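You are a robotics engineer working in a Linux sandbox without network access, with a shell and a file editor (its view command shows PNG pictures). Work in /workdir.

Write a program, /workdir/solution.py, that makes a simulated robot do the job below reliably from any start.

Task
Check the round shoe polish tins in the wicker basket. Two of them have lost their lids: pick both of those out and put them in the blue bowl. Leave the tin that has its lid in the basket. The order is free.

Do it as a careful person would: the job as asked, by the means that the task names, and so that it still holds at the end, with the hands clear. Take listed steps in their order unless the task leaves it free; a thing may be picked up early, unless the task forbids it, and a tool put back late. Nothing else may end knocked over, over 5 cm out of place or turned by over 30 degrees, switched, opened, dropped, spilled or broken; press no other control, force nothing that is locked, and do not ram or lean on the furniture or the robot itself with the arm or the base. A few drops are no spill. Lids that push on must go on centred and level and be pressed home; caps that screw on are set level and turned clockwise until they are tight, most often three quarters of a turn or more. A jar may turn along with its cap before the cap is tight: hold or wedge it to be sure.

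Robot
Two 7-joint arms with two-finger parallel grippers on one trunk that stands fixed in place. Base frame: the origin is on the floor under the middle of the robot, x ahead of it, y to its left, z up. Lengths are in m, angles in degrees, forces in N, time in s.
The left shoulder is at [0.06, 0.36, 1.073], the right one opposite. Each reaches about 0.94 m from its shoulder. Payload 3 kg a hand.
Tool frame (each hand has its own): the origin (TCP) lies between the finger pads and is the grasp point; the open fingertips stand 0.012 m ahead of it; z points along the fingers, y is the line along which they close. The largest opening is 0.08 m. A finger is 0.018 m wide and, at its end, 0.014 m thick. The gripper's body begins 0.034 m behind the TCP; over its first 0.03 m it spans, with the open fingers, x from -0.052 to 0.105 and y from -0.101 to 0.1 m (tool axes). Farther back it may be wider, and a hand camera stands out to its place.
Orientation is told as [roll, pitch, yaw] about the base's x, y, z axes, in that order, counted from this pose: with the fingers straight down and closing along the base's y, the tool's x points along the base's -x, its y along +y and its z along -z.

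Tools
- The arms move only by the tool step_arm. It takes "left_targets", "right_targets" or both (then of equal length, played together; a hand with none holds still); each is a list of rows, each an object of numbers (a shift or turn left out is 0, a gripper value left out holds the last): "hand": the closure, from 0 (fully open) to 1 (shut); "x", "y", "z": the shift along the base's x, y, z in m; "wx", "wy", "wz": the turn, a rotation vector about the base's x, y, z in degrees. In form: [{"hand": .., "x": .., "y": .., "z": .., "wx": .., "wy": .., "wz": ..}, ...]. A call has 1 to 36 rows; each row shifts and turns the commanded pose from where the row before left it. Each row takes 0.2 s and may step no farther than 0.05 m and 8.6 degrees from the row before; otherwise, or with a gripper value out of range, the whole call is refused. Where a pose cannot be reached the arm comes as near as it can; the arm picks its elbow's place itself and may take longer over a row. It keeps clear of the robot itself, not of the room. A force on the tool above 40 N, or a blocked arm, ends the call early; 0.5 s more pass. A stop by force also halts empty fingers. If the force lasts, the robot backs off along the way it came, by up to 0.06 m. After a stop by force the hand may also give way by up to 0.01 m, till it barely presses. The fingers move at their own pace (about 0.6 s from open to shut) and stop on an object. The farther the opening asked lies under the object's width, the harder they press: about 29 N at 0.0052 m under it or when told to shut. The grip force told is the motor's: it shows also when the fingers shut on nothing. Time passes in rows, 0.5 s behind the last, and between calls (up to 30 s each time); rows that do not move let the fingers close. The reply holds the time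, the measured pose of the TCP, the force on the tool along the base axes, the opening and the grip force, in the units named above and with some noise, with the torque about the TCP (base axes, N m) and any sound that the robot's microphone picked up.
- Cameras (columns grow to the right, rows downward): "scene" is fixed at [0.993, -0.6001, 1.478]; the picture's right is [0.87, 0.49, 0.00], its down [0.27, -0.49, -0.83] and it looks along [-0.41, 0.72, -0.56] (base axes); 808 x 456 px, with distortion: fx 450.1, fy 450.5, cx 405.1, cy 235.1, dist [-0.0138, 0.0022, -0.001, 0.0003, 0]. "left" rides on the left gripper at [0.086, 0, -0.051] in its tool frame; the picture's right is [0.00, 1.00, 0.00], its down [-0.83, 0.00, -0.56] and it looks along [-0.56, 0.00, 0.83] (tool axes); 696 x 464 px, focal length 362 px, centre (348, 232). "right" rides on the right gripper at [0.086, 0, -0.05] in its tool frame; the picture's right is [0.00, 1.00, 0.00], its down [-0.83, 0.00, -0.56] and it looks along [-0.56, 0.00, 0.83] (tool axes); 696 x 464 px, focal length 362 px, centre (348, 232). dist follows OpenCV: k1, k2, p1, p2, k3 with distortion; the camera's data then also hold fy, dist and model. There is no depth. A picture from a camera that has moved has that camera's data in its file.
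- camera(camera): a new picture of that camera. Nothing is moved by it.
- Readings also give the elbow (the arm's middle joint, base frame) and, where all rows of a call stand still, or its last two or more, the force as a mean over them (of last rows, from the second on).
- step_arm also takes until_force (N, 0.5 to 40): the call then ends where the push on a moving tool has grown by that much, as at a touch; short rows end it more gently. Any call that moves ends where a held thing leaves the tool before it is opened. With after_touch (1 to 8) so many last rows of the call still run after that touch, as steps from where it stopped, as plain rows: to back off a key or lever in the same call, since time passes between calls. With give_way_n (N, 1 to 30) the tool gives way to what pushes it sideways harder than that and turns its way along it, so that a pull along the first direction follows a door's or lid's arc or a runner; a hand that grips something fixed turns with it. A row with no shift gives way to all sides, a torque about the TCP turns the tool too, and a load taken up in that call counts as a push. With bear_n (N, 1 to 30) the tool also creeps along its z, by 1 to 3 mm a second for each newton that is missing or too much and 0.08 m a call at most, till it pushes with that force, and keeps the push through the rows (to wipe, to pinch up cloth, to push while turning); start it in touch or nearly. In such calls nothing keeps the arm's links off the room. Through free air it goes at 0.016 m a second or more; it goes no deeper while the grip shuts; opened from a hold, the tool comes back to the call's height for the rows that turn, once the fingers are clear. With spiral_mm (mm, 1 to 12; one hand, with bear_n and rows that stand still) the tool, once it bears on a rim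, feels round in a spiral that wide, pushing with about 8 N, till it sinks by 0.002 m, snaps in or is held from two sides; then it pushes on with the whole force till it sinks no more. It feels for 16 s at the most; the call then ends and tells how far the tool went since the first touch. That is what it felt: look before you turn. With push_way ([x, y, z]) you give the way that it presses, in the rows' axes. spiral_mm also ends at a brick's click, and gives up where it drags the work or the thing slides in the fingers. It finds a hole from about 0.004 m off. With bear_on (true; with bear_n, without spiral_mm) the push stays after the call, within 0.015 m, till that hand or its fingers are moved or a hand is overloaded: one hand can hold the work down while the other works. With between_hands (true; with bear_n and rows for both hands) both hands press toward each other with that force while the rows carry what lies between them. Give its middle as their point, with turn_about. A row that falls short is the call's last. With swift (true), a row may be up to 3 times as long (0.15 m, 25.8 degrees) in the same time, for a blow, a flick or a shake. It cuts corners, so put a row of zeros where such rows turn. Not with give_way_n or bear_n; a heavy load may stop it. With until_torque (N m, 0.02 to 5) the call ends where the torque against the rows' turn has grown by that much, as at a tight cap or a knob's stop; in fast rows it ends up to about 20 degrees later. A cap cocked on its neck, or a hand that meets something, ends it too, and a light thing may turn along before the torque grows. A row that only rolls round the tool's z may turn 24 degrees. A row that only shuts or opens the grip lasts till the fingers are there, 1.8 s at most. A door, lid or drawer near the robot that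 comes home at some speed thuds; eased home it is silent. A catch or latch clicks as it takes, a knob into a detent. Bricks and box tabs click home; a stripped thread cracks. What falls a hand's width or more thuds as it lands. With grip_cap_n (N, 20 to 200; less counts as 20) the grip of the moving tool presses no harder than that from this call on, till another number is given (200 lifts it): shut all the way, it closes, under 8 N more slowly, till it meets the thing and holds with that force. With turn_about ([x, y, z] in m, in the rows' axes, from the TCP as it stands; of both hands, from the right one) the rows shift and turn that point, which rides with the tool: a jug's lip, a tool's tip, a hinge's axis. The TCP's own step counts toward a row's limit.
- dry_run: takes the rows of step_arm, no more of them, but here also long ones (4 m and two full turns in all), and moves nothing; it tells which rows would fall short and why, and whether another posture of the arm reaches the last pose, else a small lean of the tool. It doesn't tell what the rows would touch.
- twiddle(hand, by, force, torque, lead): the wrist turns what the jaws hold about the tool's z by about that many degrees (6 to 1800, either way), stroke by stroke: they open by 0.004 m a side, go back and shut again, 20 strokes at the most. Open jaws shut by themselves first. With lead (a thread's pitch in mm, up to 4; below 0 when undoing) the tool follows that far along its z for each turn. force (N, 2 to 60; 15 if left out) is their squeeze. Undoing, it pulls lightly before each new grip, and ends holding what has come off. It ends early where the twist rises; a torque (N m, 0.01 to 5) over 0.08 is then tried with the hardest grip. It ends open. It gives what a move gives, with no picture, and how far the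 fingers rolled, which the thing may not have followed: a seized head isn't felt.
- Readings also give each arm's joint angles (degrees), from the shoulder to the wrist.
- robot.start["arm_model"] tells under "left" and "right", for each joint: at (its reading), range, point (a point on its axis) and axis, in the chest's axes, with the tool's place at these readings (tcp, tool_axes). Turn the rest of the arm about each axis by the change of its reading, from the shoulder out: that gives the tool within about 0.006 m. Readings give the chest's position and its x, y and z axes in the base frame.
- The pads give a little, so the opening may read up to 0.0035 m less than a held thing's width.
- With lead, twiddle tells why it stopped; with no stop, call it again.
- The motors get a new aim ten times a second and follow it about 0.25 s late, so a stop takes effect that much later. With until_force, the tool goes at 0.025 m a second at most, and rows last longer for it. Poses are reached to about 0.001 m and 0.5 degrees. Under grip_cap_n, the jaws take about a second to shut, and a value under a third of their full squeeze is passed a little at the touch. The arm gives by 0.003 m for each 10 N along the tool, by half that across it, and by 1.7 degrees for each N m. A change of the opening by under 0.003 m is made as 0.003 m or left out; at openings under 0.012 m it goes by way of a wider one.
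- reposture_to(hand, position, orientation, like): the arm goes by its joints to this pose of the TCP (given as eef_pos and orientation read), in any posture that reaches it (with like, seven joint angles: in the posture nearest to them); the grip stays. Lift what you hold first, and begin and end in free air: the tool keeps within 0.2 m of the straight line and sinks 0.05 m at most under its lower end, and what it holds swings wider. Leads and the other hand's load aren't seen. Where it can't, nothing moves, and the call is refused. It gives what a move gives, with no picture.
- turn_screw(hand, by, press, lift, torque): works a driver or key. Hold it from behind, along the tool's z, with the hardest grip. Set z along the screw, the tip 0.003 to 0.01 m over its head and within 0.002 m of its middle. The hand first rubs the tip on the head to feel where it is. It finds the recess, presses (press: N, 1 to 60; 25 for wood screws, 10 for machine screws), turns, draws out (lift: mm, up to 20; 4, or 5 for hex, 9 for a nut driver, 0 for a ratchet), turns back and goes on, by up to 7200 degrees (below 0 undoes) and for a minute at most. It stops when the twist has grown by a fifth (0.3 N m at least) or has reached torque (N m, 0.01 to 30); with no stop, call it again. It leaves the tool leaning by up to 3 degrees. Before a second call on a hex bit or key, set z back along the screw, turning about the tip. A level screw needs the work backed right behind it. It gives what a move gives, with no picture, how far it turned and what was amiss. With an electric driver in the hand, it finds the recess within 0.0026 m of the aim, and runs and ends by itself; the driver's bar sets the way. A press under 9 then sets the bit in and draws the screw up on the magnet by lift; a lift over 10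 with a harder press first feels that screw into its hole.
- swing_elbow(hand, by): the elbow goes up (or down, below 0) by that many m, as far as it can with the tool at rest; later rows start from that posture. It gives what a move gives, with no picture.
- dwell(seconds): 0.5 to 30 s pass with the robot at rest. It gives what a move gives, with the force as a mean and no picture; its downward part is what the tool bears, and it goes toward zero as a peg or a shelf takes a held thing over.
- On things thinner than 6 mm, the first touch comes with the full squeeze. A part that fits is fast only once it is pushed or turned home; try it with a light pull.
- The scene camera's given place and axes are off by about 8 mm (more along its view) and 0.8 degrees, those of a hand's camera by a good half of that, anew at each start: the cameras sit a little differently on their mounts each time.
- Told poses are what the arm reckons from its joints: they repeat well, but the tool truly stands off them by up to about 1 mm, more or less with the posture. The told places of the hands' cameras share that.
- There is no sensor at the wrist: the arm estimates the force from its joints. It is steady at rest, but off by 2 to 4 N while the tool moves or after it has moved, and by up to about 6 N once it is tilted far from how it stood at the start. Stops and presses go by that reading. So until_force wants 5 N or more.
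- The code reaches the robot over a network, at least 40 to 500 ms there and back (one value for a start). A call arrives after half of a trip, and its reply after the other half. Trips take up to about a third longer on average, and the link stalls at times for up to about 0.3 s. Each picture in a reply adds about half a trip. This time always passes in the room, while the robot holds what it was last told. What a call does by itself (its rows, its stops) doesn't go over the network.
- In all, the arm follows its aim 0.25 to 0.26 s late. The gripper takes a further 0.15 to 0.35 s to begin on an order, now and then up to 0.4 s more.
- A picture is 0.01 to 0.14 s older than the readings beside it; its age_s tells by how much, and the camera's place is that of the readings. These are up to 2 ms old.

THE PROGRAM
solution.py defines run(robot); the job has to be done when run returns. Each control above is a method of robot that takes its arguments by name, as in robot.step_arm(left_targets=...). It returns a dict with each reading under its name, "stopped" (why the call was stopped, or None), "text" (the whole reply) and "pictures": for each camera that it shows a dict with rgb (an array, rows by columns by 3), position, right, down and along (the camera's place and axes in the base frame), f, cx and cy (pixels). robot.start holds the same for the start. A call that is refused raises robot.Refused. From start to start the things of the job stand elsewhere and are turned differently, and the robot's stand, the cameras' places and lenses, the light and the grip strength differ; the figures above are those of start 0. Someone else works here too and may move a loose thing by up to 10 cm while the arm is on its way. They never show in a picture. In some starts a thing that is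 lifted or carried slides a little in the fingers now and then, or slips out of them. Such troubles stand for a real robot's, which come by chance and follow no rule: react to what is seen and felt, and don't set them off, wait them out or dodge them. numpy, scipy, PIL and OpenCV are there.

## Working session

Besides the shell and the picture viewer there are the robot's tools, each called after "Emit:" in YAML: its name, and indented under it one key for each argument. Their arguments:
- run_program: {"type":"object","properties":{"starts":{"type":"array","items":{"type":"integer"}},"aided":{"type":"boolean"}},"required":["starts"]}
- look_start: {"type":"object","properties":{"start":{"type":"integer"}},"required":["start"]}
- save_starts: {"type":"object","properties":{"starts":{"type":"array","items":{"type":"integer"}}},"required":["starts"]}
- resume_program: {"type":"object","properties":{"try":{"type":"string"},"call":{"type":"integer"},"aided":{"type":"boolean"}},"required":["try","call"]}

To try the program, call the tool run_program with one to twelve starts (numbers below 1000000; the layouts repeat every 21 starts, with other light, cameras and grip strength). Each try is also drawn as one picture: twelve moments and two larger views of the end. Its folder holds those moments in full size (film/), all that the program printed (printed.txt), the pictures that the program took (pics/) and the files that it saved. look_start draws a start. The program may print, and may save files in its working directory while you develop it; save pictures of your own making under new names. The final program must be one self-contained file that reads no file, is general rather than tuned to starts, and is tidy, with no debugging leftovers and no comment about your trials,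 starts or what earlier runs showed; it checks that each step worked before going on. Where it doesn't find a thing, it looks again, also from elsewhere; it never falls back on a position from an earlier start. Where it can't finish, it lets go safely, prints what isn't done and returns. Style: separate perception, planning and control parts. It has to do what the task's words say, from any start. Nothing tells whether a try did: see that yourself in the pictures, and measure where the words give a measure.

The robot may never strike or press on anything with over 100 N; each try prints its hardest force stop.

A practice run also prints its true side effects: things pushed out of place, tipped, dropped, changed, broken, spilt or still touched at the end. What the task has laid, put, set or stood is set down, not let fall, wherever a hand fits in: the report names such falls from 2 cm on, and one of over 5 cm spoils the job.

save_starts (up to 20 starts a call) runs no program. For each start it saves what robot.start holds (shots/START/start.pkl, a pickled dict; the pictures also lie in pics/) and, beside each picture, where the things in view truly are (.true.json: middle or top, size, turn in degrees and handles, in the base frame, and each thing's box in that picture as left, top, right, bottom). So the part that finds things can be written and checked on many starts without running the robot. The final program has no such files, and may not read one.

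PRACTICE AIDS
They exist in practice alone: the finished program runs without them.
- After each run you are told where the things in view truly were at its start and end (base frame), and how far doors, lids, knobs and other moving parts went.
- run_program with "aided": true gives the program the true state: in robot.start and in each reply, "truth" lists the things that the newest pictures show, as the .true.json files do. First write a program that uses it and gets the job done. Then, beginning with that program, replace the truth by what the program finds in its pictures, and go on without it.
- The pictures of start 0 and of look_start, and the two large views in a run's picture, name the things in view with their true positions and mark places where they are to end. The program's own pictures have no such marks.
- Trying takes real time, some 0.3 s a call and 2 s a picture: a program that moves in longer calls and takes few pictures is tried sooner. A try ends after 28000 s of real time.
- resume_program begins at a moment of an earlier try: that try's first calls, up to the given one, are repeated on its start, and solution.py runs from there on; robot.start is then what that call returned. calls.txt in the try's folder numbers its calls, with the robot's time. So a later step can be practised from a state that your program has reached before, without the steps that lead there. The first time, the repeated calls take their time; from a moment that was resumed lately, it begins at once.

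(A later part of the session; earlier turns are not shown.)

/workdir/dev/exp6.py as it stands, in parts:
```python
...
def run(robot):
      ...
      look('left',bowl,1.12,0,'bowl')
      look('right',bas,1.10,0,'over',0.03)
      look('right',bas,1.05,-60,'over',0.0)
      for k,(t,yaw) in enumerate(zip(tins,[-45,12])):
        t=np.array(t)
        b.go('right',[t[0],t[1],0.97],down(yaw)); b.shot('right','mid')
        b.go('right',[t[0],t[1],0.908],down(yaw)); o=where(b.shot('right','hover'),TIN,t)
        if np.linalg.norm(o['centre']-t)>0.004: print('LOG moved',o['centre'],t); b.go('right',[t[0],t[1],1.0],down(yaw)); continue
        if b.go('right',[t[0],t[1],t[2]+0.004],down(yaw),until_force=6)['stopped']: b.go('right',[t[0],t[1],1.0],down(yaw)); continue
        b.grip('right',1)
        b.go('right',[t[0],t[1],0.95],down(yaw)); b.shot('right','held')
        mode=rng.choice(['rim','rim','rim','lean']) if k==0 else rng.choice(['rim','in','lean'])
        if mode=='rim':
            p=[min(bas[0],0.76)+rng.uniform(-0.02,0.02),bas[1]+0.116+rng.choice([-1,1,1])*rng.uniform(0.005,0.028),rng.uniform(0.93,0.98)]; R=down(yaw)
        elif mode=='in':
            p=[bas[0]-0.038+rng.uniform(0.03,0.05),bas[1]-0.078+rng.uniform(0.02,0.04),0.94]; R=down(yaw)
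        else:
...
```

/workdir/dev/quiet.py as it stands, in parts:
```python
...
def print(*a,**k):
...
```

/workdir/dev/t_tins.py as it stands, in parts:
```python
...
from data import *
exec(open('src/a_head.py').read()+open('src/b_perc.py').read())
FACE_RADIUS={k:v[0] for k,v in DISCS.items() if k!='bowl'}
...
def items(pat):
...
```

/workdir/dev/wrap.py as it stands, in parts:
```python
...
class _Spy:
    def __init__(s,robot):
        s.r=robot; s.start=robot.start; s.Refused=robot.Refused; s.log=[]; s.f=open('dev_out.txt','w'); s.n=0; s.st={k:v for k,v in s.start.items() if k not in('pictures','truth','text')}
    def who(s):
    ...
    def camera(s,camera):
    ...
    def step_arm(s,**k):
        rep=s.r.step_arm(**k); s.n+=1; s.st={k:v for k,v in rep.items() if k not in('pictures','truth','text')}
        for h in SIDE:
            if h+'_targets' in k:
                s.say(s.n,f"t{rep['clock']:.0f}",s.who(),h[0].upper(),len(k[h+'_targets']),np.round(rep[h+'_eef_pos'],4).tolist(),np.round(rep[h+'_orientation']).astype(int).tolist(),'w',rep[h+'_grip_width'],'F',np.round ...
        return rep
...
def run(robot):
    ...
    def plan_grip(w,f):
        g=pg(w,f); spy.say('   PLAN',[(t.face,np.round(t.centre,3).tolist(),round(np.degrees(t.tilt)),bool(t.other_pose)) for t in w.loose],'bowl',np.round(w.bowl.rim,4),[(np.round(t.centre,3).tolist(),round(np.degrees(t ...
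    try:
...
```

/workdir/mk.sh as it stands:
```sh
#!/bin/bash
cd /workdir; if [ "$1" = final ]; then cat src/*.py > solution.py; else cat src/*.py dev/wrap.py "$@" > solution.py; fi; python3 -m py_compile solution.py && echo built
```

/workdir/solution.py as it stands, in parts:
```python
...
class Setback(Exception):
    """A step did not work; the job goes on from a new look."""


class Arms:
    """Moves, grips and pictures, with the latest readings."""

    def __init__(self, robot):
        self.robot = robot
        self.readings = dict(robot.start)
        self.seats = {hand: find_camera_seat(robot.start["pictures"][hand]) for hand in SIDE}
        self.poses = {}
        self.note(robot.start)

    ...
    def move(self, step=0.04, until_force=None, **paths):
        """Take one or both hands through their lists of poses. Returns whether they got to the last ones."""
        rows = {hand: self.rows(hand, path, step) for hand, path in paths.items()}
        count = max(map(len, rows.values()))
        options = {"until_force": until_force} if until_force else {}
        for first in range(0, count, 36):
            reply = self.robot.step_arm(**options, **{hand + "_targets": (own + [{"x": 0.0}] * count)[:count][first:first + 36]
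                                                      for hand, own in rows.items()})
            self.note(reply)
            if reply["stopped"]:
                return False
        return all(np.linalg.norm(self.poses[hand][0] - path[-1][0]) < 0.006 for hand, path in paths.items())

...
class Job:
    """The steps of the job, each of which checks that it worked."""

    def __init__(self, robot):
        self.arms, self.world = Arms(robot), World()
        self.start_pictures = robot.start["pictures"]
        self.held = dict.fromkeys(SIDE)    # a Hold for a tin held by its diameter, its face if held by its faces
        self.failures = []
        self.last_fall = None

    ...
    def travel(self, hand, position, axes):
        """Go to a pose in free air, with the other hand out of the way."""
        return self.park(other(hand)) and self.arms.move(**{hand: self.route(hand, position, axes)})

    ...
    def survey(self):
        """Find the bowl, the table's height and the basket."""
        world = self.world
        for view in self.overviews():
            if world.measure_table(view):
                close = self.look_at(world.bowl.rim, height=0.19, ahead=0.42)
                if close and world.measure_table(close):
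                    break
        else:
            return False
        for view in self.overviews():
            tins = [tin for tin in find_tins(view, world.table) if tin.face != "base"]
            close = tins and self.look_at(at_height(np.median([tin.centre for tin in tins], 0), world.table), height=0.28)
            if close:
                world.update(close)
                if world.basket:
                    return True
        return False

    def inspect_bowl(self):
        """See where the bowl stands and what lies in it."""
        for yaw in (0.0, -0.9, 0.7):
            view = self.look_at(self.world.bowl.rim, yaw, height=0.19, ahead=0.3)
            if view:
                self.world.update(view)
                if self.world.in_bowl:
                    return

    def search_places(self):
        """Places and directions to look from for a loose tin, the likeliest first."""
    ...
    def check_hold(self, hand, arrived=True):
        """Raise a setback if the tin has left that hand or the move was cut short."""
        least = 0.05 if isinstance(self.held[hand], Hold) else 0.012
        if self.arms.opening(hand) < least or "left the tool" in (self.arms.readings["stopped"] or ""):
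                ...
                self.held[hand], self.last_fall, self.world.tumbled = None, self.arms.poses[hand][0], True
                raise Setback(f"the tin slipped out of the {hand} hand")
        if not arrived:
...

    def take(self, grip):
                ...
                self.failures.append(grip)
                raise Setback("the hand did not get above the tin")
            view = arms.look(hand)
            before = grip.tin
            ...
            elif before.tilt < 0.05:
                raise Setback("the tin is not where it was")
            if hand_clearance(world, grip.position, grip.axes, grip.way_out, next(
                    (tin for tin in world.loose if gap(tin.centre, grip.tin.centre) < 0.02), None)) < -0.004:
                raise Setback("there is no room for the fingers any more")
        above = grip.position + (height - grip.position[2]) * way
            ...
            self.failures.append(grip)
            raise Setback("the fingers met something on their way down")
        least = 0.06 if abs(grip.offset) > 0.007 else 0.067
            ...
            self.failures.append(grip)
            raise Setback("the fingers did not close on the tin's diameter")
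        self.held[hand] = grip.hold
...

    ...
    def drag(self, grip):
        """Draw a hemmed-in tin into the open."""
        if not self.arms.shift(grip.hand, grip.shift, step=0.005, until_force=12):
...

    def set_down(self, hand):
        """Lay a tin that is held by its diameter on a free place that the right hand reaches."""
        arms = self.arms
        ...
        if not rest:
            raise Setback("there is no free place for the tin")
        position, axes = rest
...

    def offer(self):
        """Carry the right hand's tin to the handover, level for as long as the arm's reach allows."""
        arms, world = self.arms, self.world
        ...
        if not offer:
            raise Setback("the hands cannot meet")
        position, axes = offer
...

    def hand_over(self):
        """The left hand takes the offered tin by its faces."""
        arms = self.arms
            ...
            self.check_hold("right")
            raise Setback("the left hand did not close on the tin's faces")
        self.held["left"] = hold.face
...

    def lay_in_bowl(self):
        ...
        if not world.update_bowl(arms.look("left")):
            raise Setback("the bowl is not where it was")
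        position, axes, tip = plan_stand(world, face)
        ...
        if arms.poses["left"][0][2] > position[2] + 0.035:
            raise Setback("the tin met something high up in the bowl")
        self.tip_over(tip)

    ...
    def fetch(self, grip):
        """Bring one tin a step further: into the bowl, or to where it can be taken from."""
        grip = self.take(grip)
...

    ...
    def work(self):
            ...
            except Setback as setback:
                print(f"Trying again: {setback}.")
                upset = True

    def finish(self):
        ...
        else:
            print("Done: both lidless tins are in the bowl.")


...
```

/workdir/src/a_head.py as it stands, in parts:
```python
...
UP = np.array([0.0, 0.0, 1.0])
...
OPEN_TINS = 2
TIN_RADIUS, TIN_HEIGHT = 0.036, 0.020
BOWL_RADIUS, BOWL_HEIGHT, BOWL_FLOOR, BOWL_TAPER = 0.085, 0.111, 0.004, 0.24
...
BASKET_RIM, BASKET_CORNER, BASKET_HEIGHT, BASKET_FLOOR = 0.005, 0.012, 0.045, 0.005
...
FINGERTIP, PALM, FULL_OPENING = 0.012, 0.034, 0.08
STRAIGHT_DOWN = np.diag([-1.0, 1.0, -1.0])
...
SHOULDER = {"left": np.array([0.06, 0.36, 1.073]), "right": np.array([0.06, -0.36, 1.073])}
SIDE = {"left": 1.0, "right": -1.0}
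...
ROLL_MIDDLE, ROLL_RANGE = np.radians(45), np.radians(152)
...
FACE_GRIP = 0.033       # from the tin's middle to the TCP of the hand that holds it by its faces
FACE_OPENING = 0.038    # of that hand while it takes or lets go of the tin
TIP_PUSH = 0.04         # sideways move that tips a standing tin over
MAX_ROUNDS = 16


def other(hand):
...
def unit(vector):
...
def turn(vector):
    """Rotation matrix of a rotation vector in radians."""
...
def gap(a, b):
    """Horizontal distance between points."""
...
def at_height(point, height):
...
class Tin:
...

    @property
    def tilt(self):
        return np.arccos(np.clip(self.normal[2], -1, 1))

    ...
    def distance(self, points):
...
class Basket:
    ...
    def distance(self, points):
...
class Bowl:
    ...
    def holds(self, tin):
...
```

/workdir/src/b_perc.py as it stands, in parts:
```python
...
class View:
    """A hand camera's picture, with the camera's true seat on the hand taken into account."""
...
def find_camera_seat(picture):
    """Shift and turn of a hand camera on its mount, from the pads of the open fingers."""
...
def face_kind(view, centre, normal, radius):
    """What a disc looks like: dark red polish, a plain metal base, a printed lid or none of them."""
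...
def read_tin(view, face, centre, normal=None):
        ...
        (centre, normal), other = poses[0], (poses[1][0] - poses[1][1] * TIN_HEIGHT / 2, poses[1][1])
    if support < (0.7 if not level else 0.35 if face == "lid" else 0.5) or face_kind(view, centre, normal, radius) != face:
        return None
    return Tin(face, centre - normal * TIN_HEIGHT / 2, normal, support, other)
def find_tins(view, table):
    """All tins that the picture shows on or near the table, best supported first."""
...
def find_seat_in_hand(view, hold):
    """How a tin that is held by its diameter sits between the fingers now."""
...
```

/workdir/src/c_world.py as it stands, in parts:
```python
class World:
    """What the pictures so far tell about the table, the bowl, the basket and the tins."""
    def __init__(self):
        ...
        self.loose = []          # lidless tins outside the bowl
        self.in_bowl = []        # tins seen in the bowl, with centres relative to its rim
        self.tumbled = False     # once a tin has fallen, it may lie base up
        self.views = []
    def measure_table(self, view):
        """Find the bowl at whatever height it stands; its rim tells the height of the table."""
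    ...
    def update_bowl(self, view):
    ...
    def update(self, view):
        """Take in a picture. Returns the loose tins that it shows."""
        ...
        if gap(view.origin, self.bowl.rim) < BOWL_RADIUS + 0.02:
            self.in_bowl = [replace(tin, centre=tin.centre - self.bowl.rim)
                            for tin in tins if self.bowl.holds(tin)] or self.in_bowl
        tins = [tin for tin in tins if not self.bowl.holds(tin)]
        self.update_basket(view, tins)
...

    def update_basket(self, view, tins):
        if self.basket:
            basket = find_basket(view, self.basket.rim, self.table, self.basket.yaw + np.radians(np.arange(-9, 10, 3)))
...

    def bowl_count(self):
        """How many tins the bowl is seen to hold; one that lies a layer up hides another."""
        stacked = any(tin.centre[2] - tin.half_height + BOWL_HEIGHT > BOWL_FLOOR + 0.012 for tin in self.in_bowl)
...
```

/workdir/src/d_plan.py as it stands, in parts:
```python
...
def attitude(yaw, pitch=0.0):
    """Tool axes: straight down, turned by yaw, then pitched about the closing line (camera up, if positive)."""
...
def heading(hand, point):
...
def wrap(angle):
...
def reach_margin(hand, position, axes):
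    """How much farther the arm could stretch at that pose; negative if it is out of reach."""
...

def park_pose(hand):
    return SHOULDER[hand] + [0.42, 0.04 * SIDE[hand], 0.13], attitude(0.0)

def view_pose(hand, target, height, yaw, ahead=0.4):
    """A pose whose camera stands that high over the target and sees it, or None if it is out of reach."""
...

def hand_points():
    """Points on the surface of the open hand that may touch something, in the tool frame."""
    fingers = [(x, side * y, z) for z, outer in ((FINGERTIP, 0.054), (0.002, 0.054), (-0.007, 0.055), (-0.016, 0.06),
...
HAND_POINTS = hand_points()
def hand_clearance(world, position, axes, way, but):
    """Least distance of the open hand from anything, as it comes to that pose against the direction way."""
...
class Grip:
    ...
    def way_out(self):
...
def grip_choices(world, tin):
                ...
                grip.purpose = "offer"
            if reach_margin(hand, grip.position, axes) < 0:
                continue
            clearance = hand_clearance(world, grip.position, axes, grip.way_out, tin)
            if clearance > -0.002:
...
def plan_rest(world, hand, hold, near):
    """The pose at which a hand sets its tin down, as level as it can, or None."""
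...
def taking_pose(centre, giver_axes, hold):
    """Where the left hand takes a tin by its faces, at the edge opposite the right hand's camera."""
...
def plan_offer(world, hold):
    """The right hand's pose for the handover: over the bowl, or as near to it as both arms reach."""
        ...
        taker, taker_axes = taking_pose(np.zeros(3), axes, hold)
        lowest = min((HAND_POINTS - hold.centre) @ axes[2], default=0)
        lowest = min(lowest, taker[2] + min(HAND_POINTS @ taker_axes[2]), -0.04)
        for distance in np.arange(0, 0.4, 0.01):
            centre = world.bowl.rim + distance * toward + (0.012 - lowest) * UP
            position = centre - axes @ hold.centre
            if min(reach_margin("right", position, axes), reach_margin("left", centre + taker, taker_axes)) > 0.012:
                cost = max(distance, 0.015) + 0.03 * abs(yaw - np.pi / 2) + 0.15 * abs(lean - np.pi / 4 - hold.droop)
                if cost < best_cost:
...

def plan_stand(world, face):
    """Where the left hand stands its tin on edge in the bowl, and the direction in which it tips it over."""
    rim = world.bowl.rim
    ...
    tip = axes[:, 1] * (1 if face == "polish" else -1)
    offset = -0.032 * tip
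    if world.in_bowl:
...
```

```bash
cd /workdir && cp -r src src_v1 && python3 - <<'EOF'
import re
def sub(path, a, b):
    s=open(path).read()
    assert s.count(a)==1,(path,a,s.count(a))
    open(path,'w').write(s.replace(a,b))

# head
sub('src/a_head.py','''FACE_OPENING = 0.038    # of that hand while it takes or lets go of the tin
TIP_PUSH = 0.04         # sideways move that tips a standing tin over
''','''FACE_OPENING = 0.038    # of that hand as it comes to take the tin
FACE_APPROACH = 0.06    # from how far it comes
TIP_OPENING = 0.031     # of that hand as it tips the standing tin over
TIP_PUSH = 0.044        # the sideways move that does so
''')
sub('src/b_perc.py','''    if support < (0.7 if not level else 0.35 if face == "lid" else 0.5) or face_kind(view, centre, normal, radius) != face:
''','''    least = 0.7 if not level else 0.35 if face == "lid" else 0.5
    if support < least or face_kind(view, centre, normal, radius) != face:
''')
# world
sub('src/c_world.py','''        self.in_bowl = []        # tins seen in the bowl, with centres relative to its rim
''','''        self.in_bowl = []        # tins last seen in the bowl, with centres relative to its rim
        self.bowl_count = 0      # how many have been laid or seen in it
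''')
sub('src/c_world.py','''            self.in_bowl = [replace(tin, centre=tin.centre - self.bowl.rim)
                            for tin in tins if self.bowl.holds(tin)] or self.in_bowl
''','''            self.update_contents([tin for tin in tins if self.bowl.holds(tin)])
''')
sub('src/c_world.py','''    def update_basket(self, view, tins):
''','''    def update_contents(self, tins):
        """Note the tins seen in the bowl; a level one that lies a layer up hides another."""
        self.in_bowl = [replace(tin, centre=tin.centre - self.bowl.rim) for tin in tins] or self.in_bowl
        stacked = any(tin.centre[2] - tin.half_height > self.table + BOWL_FLOOR + 0.012 for tin in tins)
        self.bowl_count = max(self.bowl_count, len(tins), 2 * stacked)

    def update_basket(self, view, tins):
''')
s=open('src/c_world.py').read()
i=s.index('\n    def bowl_count'); open('src/c_world.py','w').write(s[:i]+'\n\n')
# plan
sub('src/d_plan.py','''def park_pose(hand):
''','''def within_reach(hand, position, axes):
    """That pose, drawn toward the shoulder by as little as the arm's reach asks."""
    inward = unit((SHOULDER[hand] - position) * [1, 1, 0])
    places = position + np.arange(0, 0.06, 0.003)[:, None] * inward
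    return next((place for place in places if reach_margin(hand, place, axes) > 0.002), position), axes


def park_pose(hand):
''')
sub('src/d_plan.py','''            if reach_margin(hand, grip.position, axes) < 0:
                continue
''','''            if reach_margin(hand, grip.position + 0.03 * grip.way_out, axes) < 0.001:
                continue
''')
sub('src/d_plan.py','''        lowest = min((HAND_POINTS - hold.centre) @ axes[2], default=0)
        lowest = min(lowest, taker[2] + min(HAND_POINTS @ taker_axes[2]), -0.04)
''','''        lowest = min(*(HAND_POINTS - hold.centre) @ axes[2], *taker[2] + HAND_POINTS @ taker_axes[2], -0.04)
        approach = taker - FACE_APPROACH * taker_axes[:, 2]
''')
sub('src/d_plan.py','''            if min(reach_margin("right", position, axes), reach_margin("left", centre + taker, taker_axes)) > 0.012:
''','''            if min(reach_margin("right", position, axes), reach_margin("left", centre + taker, taker_axes),
                   reach_margin("left", centre + approach, taker_axes) + 0.006) > 0.012:
''')
s=open('src/d_plan.py').read()
i=s.index('    offset = -0.032 * tip')
s=s[:i]+'''    offset = -0.034 * tip
    if world.in_bowl:
        lying = world.in_bowl[0].centre * [1, 1, 0]
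        across = np.cross(tip, UP)
        offset = np.clip(lying @ tip - 0.027, -0.034, 0) * tip + np.clip(lying @ across, -0.015, 0.015) * across
    return rim + offset + (0.002 - PALM + 0.05 * np.sin(pitch)) * UP, axes, tip


'''
open('src/d_plan.py','w').write(s)
EOF
cat > src/e_ctrl.py <<'EOF'
# ------------------------------------------------------------------------------------------------
# Control
# ------------------------------------------------------------------------------------------------

class Setback(Exception):
    """A step did not work; the job goes on from a new look."""


class Arms:
    """Moves, grips and pictures, with the latest readings."""

    def __init__(self, robot):
        self.robot = robot
        self.seats = {hand: find_camera_seat(robot.start["pictures"][hand]) for hand in SIDE}
        self.poses, self.openings, self.stopped = {}, {}, None
        self.note(robot.start)

    def note(self, reply):
        self.stopped = reply.get("stopped")
        for hand in SIDE:
            tilt = Rotation.from_euler("xyz", reply[hand + "_orientation"], degrees=True).as_matrix()
            self.poses[hand] = np.array(reply[hand + "_eef_pos"]), tilt @ STRAIGHT_DOWN
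            self.openings[hand] = reply[hand + "_grip_width"]

    def is_open(self, hand):
        return self.openings[hand] > FULL_OPENING - 0.0005

    def look(self, hand):
        picture = self.robot.camera(camera=hand)["pictures"][hand]
        if self.seats[hand][1] < 0.75 and self.is_open(hand):
            self.seats[hand] = max(self.seats[hand], find_camera_seat(picture), key=lambda seat: seat[1])
        view = View(picture, self.seats[hand][0])
        self.poses[hand] = view.tcp, view.tool_axes
        return view

    def play(self, rows, **options):
        """Play each hand's list of rows. Returns whether they ran to their end."""
        count = max(map(len, rows.values()))
        rows = {hand + "_targets": own + [{"x": 0.0}] * (count - len(own)) for hand, own in rows.items()}
        for first in range(0, count, MAX_ROWS):
            try:
                self.note(self.robot.step_arm(**options, **{name: own[first:first + MAX_ROWS]
                                                            for name, own in rows.items()}))
            except self.robot.Refused as refusal:
                self.stopped = str(refusal)
            if self.stopped:
                return False
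        return True

    def move(self, step=0.04, until_force=None, **paths):
        """Take one or both hands through their lists of poses. Returns whether they got to the last ones."""
        rows = {hand: path_rows(hand, [self.poses[hand]] + path, step) for hand, path in paths.items()}
        return (self.play(rows, **({"until_force": until_force} if until_force else {}))
                and all(np.linalg.norm(self.poses[hand][0] - path[-1][0]) < 0.006 for hand, path in paths.items()))

    def shift(self, hand, vector, **options):
        position, axes = self.poses[hand]
        return self.move(**options, **{hand: [(position + vector, axes)]})

    def set_opening(self, hand, opening, then_shift=np.zeros(3)):
        """Drive the fingers to that opening and make the shift without a pause. Returns the opening reached."""
        position, axes = self.poses[hand]
        if opening < FULL_OPENING or not self.is_open(hand):
            self.play({hand: [{"hand": 1 - opening / FULL_OPENING}]
                       + path_rows(hand, [(position, axes), (position + then_shift, axes)], 0.009)})
        return self.openings[hand]


class Job:
    """The steps of the job, each of which checks that it worked."""

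    def __init__(self, robot):
        self.arms, self.world = Arms(robot), World()
        self.start_pictures = robot.start["pictures"]
        self.held = dict.fromkeys(SIDE)    # a Hold for a tin held by its diameter, its face if held by its faces
        self.failures = []                 # grips that did not work
        self.left_at = None                # where a tin last left a hand outside the bowl

    # -- getting about

    @property
    def safe_height(self):
        return self.world.table + BOWL_HEIGHT + 0.035

    def ascent(self, hand):
        """Poses that take a hand up from between the things on the table."""
        now, axes = self.arms.poses[hand]
        if self.world.table is None or now[2] > self.safe_height - 0.005:
            return []
        heights = [max(now[2], self.world.table + BASKET_HEIGHT + 0.03), self.safe_height]
        return [within_reach(hand, at_height(now, height), axes) for height in heights]

    def route(self, hand, position, axes):
        """Poses that lead over everything on the table to that pose, or to one above it."""
        if self.world.table is not None:
            position = at_height(position, max(position[2], self.safe_height))
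        return self.ascent(hand) + [within_reach(hand, position, axes)]

    def park(self, hand):
        return (np.linalg.norm(self.arms.poses[hand][0] - park_pose(hand)[0]) < 0.01
                or self.arms.move(**{hand: self.route(hand, *park_pose(hand))}))

    def travel(self, hand, position, axes):
        """Go to a pose in free air, with the other hand out of the way."""
        return self.park(other(hand)) and self.arms.move(**{hand: self.route(hand, position, axes)})

    def look_at(self, target, yaw=0.0, height=0.24, ahead=0.4):
        """A picture of a place on the table, by an empty hand that reaches it; None if there is none."""
        nearer = "left" if target[1] > 0.05 else "right"
        for hand in (nearer, other(nearer)):
            pose = view_pose(hand, target, height, yaw, ahead)
            if pose and not self.held[hand] and self.travel(hand, *pose):
                return self.arms.look(hand)
        return None

    # -- looking for things

    def overviews(self, from_start=True):
        """Pictures from above of all that the arms reach, beginning with those taken at the start."""
        for hand in SIDE if from_start else ():
            yield View(self.start_pictures[hand], self.arms.seats[hand][0])
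        for (y, yaw), hand in product(((0.2, 0.0), (0.45, 0.3), (0.05, -0.6), (0.3, 1.2)), SIDE):
            pose = np.array([0.56, y * SIDE[hand], 1.2]), attitude(yaw * SIDE[hand])
            if not self.held[hand] and self.travel(hand, *pose):
                yield self.arms.look(hand)

    def survey(self):
        """Find the bowl, the table's height and the basket."""
        world = self.world
        for view in self.overviews():
            if world.measure_table(view):
                close = self.look_at(world.bowl.rim, height=0.19, ahead=0.42)
                if close and world.measure_table(close):
                    break
        else:
            return False
        for view in self.overviews():
            tins = [tin.centre for tin in find_tins(view, world.table) if tin.face != "base"]
            close = tins and self.look_at(at_height(np.median(tins, 0), world.table), height=0.28)
            if close:
                world.update(close)
                if world.basket:
                    return True
        return False

    def inspect_bowl(self):
        """See where the bowl stands and what lies in it."""
        self.world.in_bowl = []
        for yaw in (0.0, -0.9, 0.7):
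            view = self.look_at(self.world.bowl.rim, yaw, height=0.19, ahead=0.3)
            if view:
                self.world.update(view)
                if self.world.in_bowl:
                    return

    def find_next_grip(self):
        """Look until a loose tin is known well enough to be gripped; None if the bowl holds all, or none is found."""
        world = self.world
        world.loose = []
        for number, (place, yaw) in enumerate(search_places(world, self.left_at)):
            view = self.look_at(place, yaw, height=0.25, ahead=0.45)
            if view:
                world.update(view)
            for turn_by in (0.9, -0.9, 1.7, -1.7):
                unsure = next((tin for tin in world.loose if tin.other_pose), None)
                view = unsure and self.look_at(unsure.centre, yaw + turn_by, height=0.19)
                if view:
                    world.update(view)
            if number == 1 and not world.loose and world.bowl_count < OPEN_TINS:
                self.inspect_bowl()
            grip = plan_grip(world, self.failures)
            if grip or number >= 1 and not world.loose and world.bowl_count >= OPEN_TINS:
                return grip
        return None

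    # -- handling a tin

    def check_hold(self, hand, arrived=True):
        """Raise a setback if the tin has left that hand or the last move was cut short."""
        arms = self.arms
        least = 0.05 if isinstance(self.held[hand], Hold) else 0.012
        if (arms.openings[hand] < least or not arrived) and arms.set_opening(hand, 0.0) < least:
            self.held[hand], self.left_at, self.world.tumbled = None, arms.poses[hand][0], True
            raise Setback(f"the tin slipped out of the {hand} hand")
        if not arrived:
            raise Setback("a hand was stopped on its way")

    def fail(self, grip, reason):
        self.failures.append(grip)
        raise Setback(reason)

    def confirm(self, grip):
        """The grip, set right by a new picture of its tin."""
        world, before = self.world, grip.tin
        tin = min(world.update(self.arms.look(grip.hand)), key=lambda tin: gap(tin.centre, before.centre), default=None)
        if tin and gap(tin.centre, before.centre) < 0.012 and not tin.other_pose and tin.face == before.face:
            grip = replace(grip, tin=tin)
        elif before.tilt < 0.05:
            raise Setback("the tin is not where it was")
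        itself = next((tin for tin in world.loose if gap(tin.centre, grip.tin.centre) < 0.02), None)
        if hand_clearance(world, grip.position, grip.axes, grip.way_out, itself) < -0.004:
            self.fail(grip, "there is no room for the fingers")
        return grip

    def take(self, grip):
        """Close a hand on a tin, after a look from above and a last one from close by."""
        arms, hand = self.arms, grip.hand
        arms.set_opening(hand, FULL_OPENING)
        if not self.travel(hand, *grip.pose_at(self.safe_height)):
            self.fail(grip, "the hand did not get above the tin")
        grip = self.confirm(grip)
        close_by = grip.tin.centre[2] + grip.tin.half_height + FINGERTIP + 0.012
        if not arms.move(step=0.025, **{hand: [grip.pose_at(close_by)]}):
            self.fail(grip, "the hand did not get near the tin")
        grip = self.confirm(grip)
        if not arms.move(step=0.005, until_force=7, **{hand: [grip.pose_at(close_by), (grip.position, grip.axes)]}):
            self.fail(grip, "the fingers met something on their way down")
        if not (0.06 if abs(grip.offset) > 0.007 else 0.067) < arms.set_opening(hand, 0.0) < 0.075:
            self.fail(grip, "the fingers did not close on the tin's diameter")
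        self.held[hand] = grip.hold
        self.world.loose = [tin for tin in self.world.loose if gap(tin.centre, grip.tin.centre) > 0.02]
        return grip

    def release(self, hand):
        self.held[hand], self.left_at = None, self.arms.poses[hand][0]
        self.arms.set_opening(hand, FULL_OPENING)

    def drag(self, grip):
        """Draw a hemmed-in tin into the open."""
        if not self.arms.shift(grip.hand, grip.shift, step=0.005, until_force=12):
            self.failures.append(grip)
        self.release(grip.hand)
        self.arms.shift(grip.hand, 0.05 * grip.way_out)

    def set_down(self, hand):
        """Lay a tin that is held by its diameter on a free place that the right hand reaches."""
        arms = self.arms
        rest = plan_rest(self.world, hand, self.held[hand], arms.poses[hand][0])
        if not rest:
            raise Setback("there is no free place for the tin")
        position, axes = rest
        above = at_height(position, self.world.table + BASKET_HEIGHT + 0.03), axes
        self.check_hold(hand, arms.move(**{hand: self.route(hand, position, axes) + [above]}))
        arms.move(step=0.005, until_force=6, **{hand: [rest]})
        self.release(hand)
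        self.world.tumbled = True

    def offer(self):
        """Carry the right hand's tin to the handover, level for as long as the arm's reach allows."""
        offer = plan_offer(self.world, self.held["right"])
        if not offer:
            raise Setback("the hands cannot meet")
        path = self.ascent("right")
        path += plan_carry(path[-1][0], offer, self.held["right"])
        self.check_hold("right", self.arms.move(right=path))

    def hand_over(self):
        """The left hand takes the offered tin by its faces."""
        arms = self.arms
        hold = self.held["right"] = find_seat_in_hand(arms.look("right"), self.held["right"])
        giver, giver_axes = arms.poses["right"]
        position, axes = taking_pose(giver + giver_axes @ hold.centre, giver_axes, hold)
        arms.set_opening("left", FACE_OPENING)
        approach = [within_reach("left", position - FACE_APPROACH * axes[:, 2], axes),
                    (position - 0.028 * axes[:, 2], axes)]
        self.check_hold("right", arms.move(left=approach))
        self.check_hold("right", arms.move(step=0.005, until_force=7, left=[(position, axes)]))
        if not 0.015 < arms.set_opening("left", 0.0) < 0.024:
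            self.check_hold("right")
            raise Setback("the left hand did not close on the tin's faces")
        self.held["left"] = hold.face
        self.release("right")
        self.check_hold("left", arms.shift("right", -0.06 * giver_axes[:, 2]))

    def hover_over_bowl(self):
        """Hold the left hand's tin over its place in the bowl, till a picture shows that the bowl stands there."""
        arms, world = self.arms, self.world
        high = world.bowl.rim[2] + FACE_GRIP + TIN_RADIUS + 0.015
        now, now_axes = arms.poses["left"]
        path = [within_reach("left", at_height(now, high), now_axes)]
        for _ in range(4):
            rim = world.bowl.rim
            position, axes, _ = plan_stand(world, self.held["left"])
            self.check_hold("left", arms.move(left=path + [within_reach("left", at_height(position, high), axes)],
                                              right=self.route("right", *park_pose("right"))))
            path = []
            if not world.update_bowl(arms.look("left")):
                if not any(map(world.update_bowl, self.overviews(from_start=False))):
                    break
                self.park("right")
            elif gap(rim, world.bowl.rim) < 0.006:
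                return
        raise Setback("the bowl is not where it was")

    def lay_in_bowl(self):
        """Stand the left hand's tin on its edge in the bowl and tip it over onto its base."""
        arms, world = self.arms, self.world
        self.hover_over_bowl()
        position, axes, tip = plan_stand(world, self.held["left"])
        arms.move(step=0.005, until_force=6, left=[(at_height(position, world.bowl.rim[2] + 0.07), axes),
                                                   (position, axes)])
        self.check_hold("left")
        if arms.poses["left"][0][2] > position[2] + 0.035:
            raise Setback("the tin met something high up in the bowl")
        self.held["left"], self.left_at = None, None
        world.bowl_count += 1
        arms.set_opening("left", TIP_OPENING, then_shift=TIP_PUSH * tip + 0.002 * UP)
        arms.move(left=self.ascent("left"))
        arms.set_opening("left", FULL_OPENING)
        self.inspect_bowl()

    def fetch(self, grip):
        """Bring one tin a step further: into the bowl, or to where it can be taken from."""
        grip = self.take(grip)
        if grip.purpose == "drag":
            self.drag(grip)
        elif grip.purpose == "relay":
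            self.set_down(grip.hand)
        else:
            self.offer()
            self.hand_over()
            self.lay_in_bowl()

    def free_hands(self):
        """After a setback: open the empty hands and draw them back from whatever they are near."""
        arms = self.arms
        for hand in SIDE:
            if self.held[hand]:
                continue
            position, axes = arms.poses[hand]
            if np.linalg.norm(position - arms.poses[other(hand)][0]) < 0.12:
                arms.set_opening(hand, FACE_OPENING if hand == "left" else FULL_OPENING)
                arms.shift(hand, -FACE_APPROACH * axes[:, 2])
            elif self.world.bowl.distance(position) < 0:
                arms.move(**{hand: self.ascent(hand)})
            arms.set_opening(hand, FULL_OPENING)

    def recover(self):
        self.free_hands()
        for hand in SIDE:
            if isinstance(self.held[hand], Hold):
                self.park(other(hand))
                self.set_down(hand)
            elif self.held[hand]:
                self.lay_in_bowl()

    def work(self):
        if not self.survey():
            print("The bowl and the basket with the tins were not both found.")
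            return
        upset = False
        for _ in range(MAX_ROUNDS):
            try:
                if upset:
                    self.recover()
                upset = False
                grip = self.find_next_grip()
                if not grip:
                    return
                self.fetch(grip)
            except Setback as setback:
                print(f"Trying again: {setback}.")
                upset = True
        self.free_hands()

    def put_back(self, hand):
        """Lower a tin that could not be placed into the basket, till it touches, and let go of it."""
        position, axes = at_height(self.world.basket.rim, self.safe_height + 0.05), attitude(0.0)
        self.travel(hand, position, axes)
        self.arms.shift(hand, (self.world.table + FINGERTIP - position[2]) * UP, step=0.005, until_force=6)
        self.release(hand)

    def finish(self):
        for hand in SIDE:
            if self.held[hand]:
                self.put_back(hand)
        for hand in SIDE:
            self.park(hand)
        missing = max(OPEN_TINS - self.world.bowl_count, len(self.world.loose))
        print(f"Not done: {missing} lidless tin(s) not in the bowl." if missing > 0
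              else "Done: both lidless tins are in the bowl.")


def run(robot):
    job = Job(robot)
    job.work()
    job.finish()
EOF
python3 - <<'EOF'
def sub(path, a, b):
    s=open(path).read()
    assert s.count(a)==1,(path,a,s.count(a))
    open(path,'w').write(s.replace(a,b))
sub('/workdir/src/a_head.py','MAX_ROUNDS = 16\n','MAX_ROWS, MAX_ROUNDS = 36, 16\n')
sub('/workdir/src/d_plan.py','''def park_pose(hand):
''','''def lean_and_yaw(hand, position, axes):
    """An attitude as a lean (rotation vector) and a yaw that stays within the wrist's range when interpolated."""
    pivot = np.cross(-UP, axes[:, 2])
    lean = unit(pivot + 1e-12) * np.arctan2(np.linalg.norm(pivot), -axes[2, 2])
    upright = turn(-lean) @ axes @ STRAIGHT_DOWN
    middle = heading(hand, position) - SIDE[hand] * ROLL_MIDDLE
    return np.append(lean, middle + wrap(np.arctan2(upright[1, 0], upright[0, 0]) - middle))


def path_rows(hand, path, step):
    """Rows for step_arm that lead from the first pose through the others, by at most step in each."""
    rows, last = [], path[0]
    for goal in path[1:]:
        start, end = (np.append(pose[0], lean_and_yaw(hand, *pose)) for pose in (last, goal))
        angle = np.linalg.norm(end[3:6] - start[3:6]) + abs(end[6] - start[6])
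        count = int(np.ceil(max(np.linalg.norm(end[:3] - start[:3]) / step, angle / np.radians(8)) - 0.02))
        for values in np.linspace(start, end, count + 1)[1:]:
            pose = values[:3], turn(values[3:6]) @ attitude(values[6])
            change = [*(pose[0] - last[0]), *Rotation.from_matrix(pose[1] @ last[1].T).as_rotvec(degrees=True)]
            rows.append(dict(zip(("x", "y", "z", "wx", "wy", "wz"), map(float, change))))
            last = pose
    return rows


def park_pose(hand):
''')
sub('/workdir/src/d_plan.py','''def hand_points():
''','''def search_places(world, likeliest):
    """Places at which to look for a loose tin, each with a yaw to look from, the likeliest first."""
    basket, bowl = world.basket.rim, at_height(world.bowl.rim, world.basket.rim[2])
    line = unit(bowl - basket)
    places = [basket, (basket + bowl) / 2, bowl - 0.13 * line, bowl + 0.14 * line, basket - 0.2 * line,
              bowl + 0.3 * line]
    for yaw, place in product((0.0, 1.3, -1.2, 2.6), places if likeliest is None else [likeliest] + places):
        yield at_height(place, world.table), yaw if place[1] < 0.05 else -yaw


def hand_points():
''')
sub('/workdir/src/d_plan.py','''    @property
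    def hold(self):
''','''    def pose_at(self, height):
        """The pose at that height on the hand's way in."""
        return self.position + (height - self.position[2]) * self.way_out / self.way_out[2], self.axes

    @property
    def hold(self):
''')
sub('/workdir/src/d_plan.py','''def plan_stand(world, face):
''','''def plan_carry(start, offer, hold):
    """The right hand's poses up to the offer; it holds the tin level as far as it reaches that way."""
    level = attitude(lean_and_yaw("right", *offer)[3], -np.clip(hold.droop, 0, 0.5))
    stages = [(point, level) for point in np.linspace(offer[0], start, 20)
              if reach_margin("right", point, level) > 0.008]
    return stages[:1] + [offer]


def plan_stand(world, face):
''')
s=open('/workdir/dev/wrap.py').read().replace('Arms.swing_and_yaw','lean_and_yaw')
open('/workdir/dev/wrap.py','w').write(s)
EOF
./mk.sh; cat dev/t_plan.py; cat shots/3/pics/*scene*.true.json | head -c 2500
```

```text
built
import sys,time; sys.path.insert(0,'dev')
from data import *
exec(''.join(open(f).read() for f in sorted(glob.glob('src/*.py'))))
def layout(s):
    T={}
    for c in['scene','left','right']:
        for t in json.load(open(f'shots/{s}/pics/000_{c}.true.json'))['things']: T[(t['name'],tuple(t['centre']))]=t
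    g=lambda n:[np.array(k[1]) for k in T if k[0]==n]
    w=World(); w.table=0.86; w.bowl=Bowl(at_height(g('drip bowl')[0],0.971))
    tins=sorted(g('brown shoe polish tin'),key=lambda c:-c[1]); b=tins[0]+[0.015,-0.055,0]
    w.basket=Basket(at_height(b,0.905),0.); w.loose=[Tin('polish',b+d,UP) for d in([-.015,.055,0],[.018,-.02,0])]; w.lidded=Tin('lid',b+[-.038,-.078,.003],UP)
    return w
def desc(w,g):
    if not g: return None
    y=Arms.swing_and_yaw(g.hand,g.position,g.axes)
    return f"{g.hand} {g.purpose} rel{np.round((g.tin.centre-w.basket.rim)[:2]*1e3)} yaw{np.degrees(y[3]):.0f} pitch{np.degrees(np.arcsin(g.axes[2,0])):.0f} off{g.offset*1e3:.0f} cl{1e3*hand_clearance(w,g.position,g.axes,g.way_out,g.tin):.1f} cost{g.cost:.1f} {'' if g.shift is None else np.round(g.shift[:2]*1e3)}"
if __name__=='__main__':
  for s in range(20):
    w=layout(s); t0=time.time(); g=plan_grip(w,[]); d=desc(w,g); w.loose.remove(g.tin); g2=plan_grip(w,[]); o=plan_offer(w,g.hold)
    print(s,np.round(w.basket.rim[:2],2),np.round(w.bowl.rim[:2],2),d,'|',desc(w,g2),'| H',round(gap(o[0],w.bowl.rim),3),round(o[0][2],3),np.round(np.degrees(Arms.swing_and_yaw('right',*o)[3])),np.round(np.degrees(np.arccos(-o[1][2,2]))),round(time.time()-t0,1))
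{"time_s": 0.0, "things": [{"name": "brown shoe polish tin", "centre": [0.697, -0.045, 0.875], "size": [0.072, 0.072, 0.02], "yaw": -90.0, "tilt": 0, "foot_top_z": [0.865, 0.885], "box": [273, 300, 323, 344]}, {"name": "drip bowl", "centre": [0.719, 0.239, 0.915], "size": [0.17, 0.17, 0.111], "yaw": -91.0, "tilt": 0, "foot_top_z": [0.86, 0.971], "box": [377, 344, 524, 472]}, {"name": "brown shoe polish tin", "centre": [0.73, -0.12, 0.875], "size": [0.072, 0.072, 0.02], "yaw": -90.0, "tilt": 0, "foot_top_z": [0.865, 0.885], "box": [222, 290, 272, 334]}, {"name": "black shoe polish tin lid", "centre": [0.674, -0.178, 0.883], "size": [0.072, 0.072, 0.008], "yaw": -90.0, "tilt": 0, "foot_top_z": [0.879, 0.888], "box": [224, 249, 271, 286]}, {"name": "black shoe polish tin", "centre": [0.674, -0.178, 0.875], "size": [0.072, 0.072, 0.02], "yaw": -90.0, "tilt": 0, "foot_top_z": [0.865, 0.885], "box": [227, 265, 272, 291]}, {"name": "welcome basket", "centre": [0.712, -0.1, 0.882], "size": [0.24, 0.16, 0.045], "yaw": -90.0, "tilt": 0, "foot_top_z": [0.86, 0.905], "box": [173, 235, 356, 390]}]}
```

```bash
cd /workdir && sed -i 's/Arms.swing_and_yaw/lean_and_yaw/g' dev/t_plan.py && ./mk.sh && grep -c "hover_over_bowl" solution.py && python3 dev/t_plan.py && python3 - <<'EOF'
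import json,glob,collections
names=collections.defaultdict(list)
for s in range(20):
    for f in glob.glob(f'shots/{s}/pics/*.true.json'):
        for t in json.load(open(f))['things']:
            names[t['name']].append((t['centre'],t['size'],t.get('foot_top_z')))
import numpy as np
for n,v in names.items():
    c=np.array([x[0] for x in v]); print(n,len(v),c.min(0),c.max(0),v[0][1],v[0][2])
EOF
```

```text
built
2
0 [ 0.82 -0.15] [0.78 0.23] right offer rel[-15.  55.] yaw-45 pitch0 off0 cl7.9 cost1.3  | right offer rel[ 18. -20.] yaw5 pitch-5 off0 cl6.3 cost1.7  | H 0.042 1.03 70.0 45.0 1.6
1 [ 0.75 -0.2 ] [0.71 0.13] right offer rel[-15.  55.] yaw-45 pitch0 off0 cl7.9 cost1.2  | right offer rel[ 18. -20.] yaw10 pitch0 off0 cl8.0 cost0.9  | H 0.003 1.03 90.0 45.0 3.0
2 [ 0.7 -0.1] [0.7  0.18] right offer rel[-15.  55.] yaw-45 pitch0 off0 cl7.9 cost1.3  | right offer rel[ 18. -20.] yaw20 pitch0 off0 cl8.0 cost0.9  | H 0.003 1.03 90.0 45.0 4.4
3 [ 0.71 -0.1 ] [0.72 0.24] right offer rel[-15.  55.] yaw-45 pitch0 off0 cl7.9 cost1.3  | right offer rel[ 18. -20.] yaw20 pitch0 off0 cl8.0 cost0.9  | H 0.012 1.03 80.0 45.0 4.2
4 [ 0.72 -0.2 ] [0.74 0.24] right offer rel[-15.  55.] yaw-45 pitch0 off0 cl7.9 cost1.3  | right offer rel[ 18. -20.] yaw10 pitch0 off0 cl8.0 cost0.9  | H 0.013 1.03 70.0 45.0 3.2
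5 [ 0.78 -0.15] [0.77 0.26] right offer rel[-15.  55.] yaw-45 pitch0 off0 cl7.9 cost1.3  | right offer rel[ 18. -20.] yaw15 pitch0 off0 cl8.0 cost0.9  | H 0.053 1.03 70.0 45.0 2.4
6 [ 0.71 -0.15] [0.73 0.29] right offer rel[-15.  55.] yaw-45 pitch0 off0 cl7.9 cost1.3  | right offer rel[ 18. -20.] yaw15 pitch0 off0 cl8.0 cost0.9  | H 0.033 1.03 60.0 45.0 3.9
7 [ 0.66 -0.2 ] [0.66 0.19] right offer rel[-15.  55.] yaw-45 pitch0 off0 cl7.9 cost1.3  | right offer rel[ 18. -20.] yaw15 pitch0 off0 cl8.0 cost0.9  | H 0.003 1.03 90.0 45.0 4.1
8 [ 0.69 -0.15] [0.68 0.26] right offer rel[-15.  55.] yaw-45 pitch0 off0 cl7.9 cost1.3  | right offer rel[ 18. -20.] yaw15 pitch0 off0 cl8.0 cost0.9  | H 0.012 1.03 90.0 45.0 4.0
9 [ 0.73 -0.16] [0.68 0.36] right offer rel[-15.  55.] yaw-45 pitch0 off0 cl7.9 cost1.3  | right offer rel[ 18. -20.] yaw15 pitch0 off0 cl8.0 cost0.9  | H 0.053 1.03 70.0 45.0 3.3
10 [ 0.73 -0.16] [0.68 0.15] right offer rel[-15.  55.] yaw-45 pitch0 off0 cl7.9 cost1.3  | right offer rel[ 18. -20.] yaw15 pitch0 off0 cl8.0 cost0.9  | H 0.003 1.03 90.0 45.0 3.3
11 [ 0.78 -0.15] [0.77 0.24] right offer rel[-15.  55.] yaw-45 pitch0 off0 cl7.9 cost1.3  | right offer rel[ 18. -20.] yaw15 pitch0 off0 cl8.0 cost0.9  | H 0.042 1.03 70.0 45.0 2.3
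12 [ 0.76 -0.15] [0.73 0.12] right offer rel[-15.  55.] yaw-45 pitch0 off0 cl7.9 cost1.3  | right offer rel[ 18. -20.] yaw15 pitch0 off0 cl8.0 cost0.9  | H 0.003 1.03 90.0 45.0 2.6
13 [ 0.78 -0.09] [0.75 0.22] right offer rel[-15.  55.] yaw-45 pitch0 off0 cl7.9 cost1.3  | right offer rel[ 18. -20.] yaw20 pitch0 off0 cl8.0 cost0.9  | H 0.022 1.03 80.0 45.0 2.5
14 [ 0.73 -0.15] [0.72 0.24] right offer rel[-15.  55.] yaw-45 pitch0 off0 cl7.9 cost1.3  | right offer rel[ 18. -20.] yaw15 pitch0 off0 cl8.0 cost0.9  | H 0.012 1.03 80.0 45.0 3.1
15 [ 0.73 -0.1 ] [0.72 0.26] right offer rel[-15.  55.] yaw-45 pitch0 off0 cl7.9 cost1.3  | right offer rel[ 18. -20.] yaw20 pitch0 off0 cl8.0 cost0.9  | H 0.023 1.03 70.0 45.0 3.6
16 [ 0.78 -0.15] [0.69 0.31] right offer rel[-15.  55.] yaw-45 pitch0 off0 cl7.9 cost1.3  | right offer rel[ 18. -20.] yaw15 pitch0 off0 cl8.0 cost0.9  | H 0.023 1.03 70.0 45.0 2.4
17 [ 0.69 -0.2 ] [0.69 0.24] right offer rel[-15.  55.] yaw-45 pitch0 off0 cl7.9 cost1.3  | right offer rel[ 18. -20.] yaw10 pitch0 off0 cl8.0 cost0.9  | H 0.003 1.03 90.0 45.0 3.4
18 [ 0.83 -0.23] [0.8  0.13] right offer rel[-15.  55.] yaw-45 pitch0 off0 cl7.9 cost1.2  | right offer rel[ 18. -20.] yaw10 pitch0 off0 cl8.0 cost0.9  | H 0.022 1.03 80.0 45.0 1.7
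19 [ 0.65 -0.1 ] [0.68 0.15] right offer rel[-15.  55.] yaw-45 pitch0 off0 cl7.9 cost1.3  | right offer rel[ 18. -20.] yaw20 pitch0 off0 cl8.0 cost0.9  | H 0.003 1.03 90.0 45.0 4.7
brown shoe polish tin 120 [ 0.637 -0.248  0.875] [ 0.848 -0.039  0.875] [0.072, 0.072, 0.02] [0.865, 0.885]
drip bowl 60 [0.665 0.118 0.915] [0.799 0.358 0.915] [0.17, 0.17, 0.111] [0.86, 0.971]
black shoe polish tin lid 48 [ 0.614 -0.278  0.883] [ 0.783 -0.178  0.883] [0.072, 0.072, 0.008] [0.879, 0.888]
black shoe polish tin 45 [ 0.614 -0.278  0.875] [ 0.783 -0.178  0.875] [0.072, 0.072, 0.02] [0.865, 0.885]
welcome basket 33 [ 0.66  -0.2    0.882] [ 0.784 -0.1    0.882] [0.24, 0.16, 0.045] [0.86, 0.905]
make-up brush 6 [0.819 0.07  0.872] [0.827 0.17  0.872] [0.019, 0.019, 0.15] [0.859, 0.885]
tap aerator 9 [0.827 0.25  0.872] [0.905 0.35  0.872] [0.024, 0.024, 0.016] [0.864, 0.88]
cleaning tray 6 [0.867 0.15  0.867] [0.875 0.25  0.867] [0.36, 0.15, 0.014] [0.86, 0.874]
toothbrush 6 [0.862 0.07  0.873] [0.87  0.17  0.873] [0.17, 0.013, 0.018] [0.864, 0.882]
gold ring 9 [0.827 0.3   0.868] [0.905 0.4   0.868] [0.024, 0.024, 0.008] [0.864, 0.872]
shower rose 6 [0.892 0.195 0.872] [0.9   0.295 0.872] [0.068, 0.068, 0.016] [0.864, 0.88]
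comb 6 [0.912 0.065 0.867] [0.92  0.165 0.867] [0.13, 0.033, 0.006] [0.864, 0.87]
bangle 3 [0.905 0.28  0.868] [0.905 0.28  0.868] [0.064, 0.064, 0.008] [0.864, 0.872]
rechargeable cell 3 [ 0.903 -0.229  0.871] [ 0.903 -0.229  0.871] [0.014, 0.014, 0.05] [0.862, 0.88]
```

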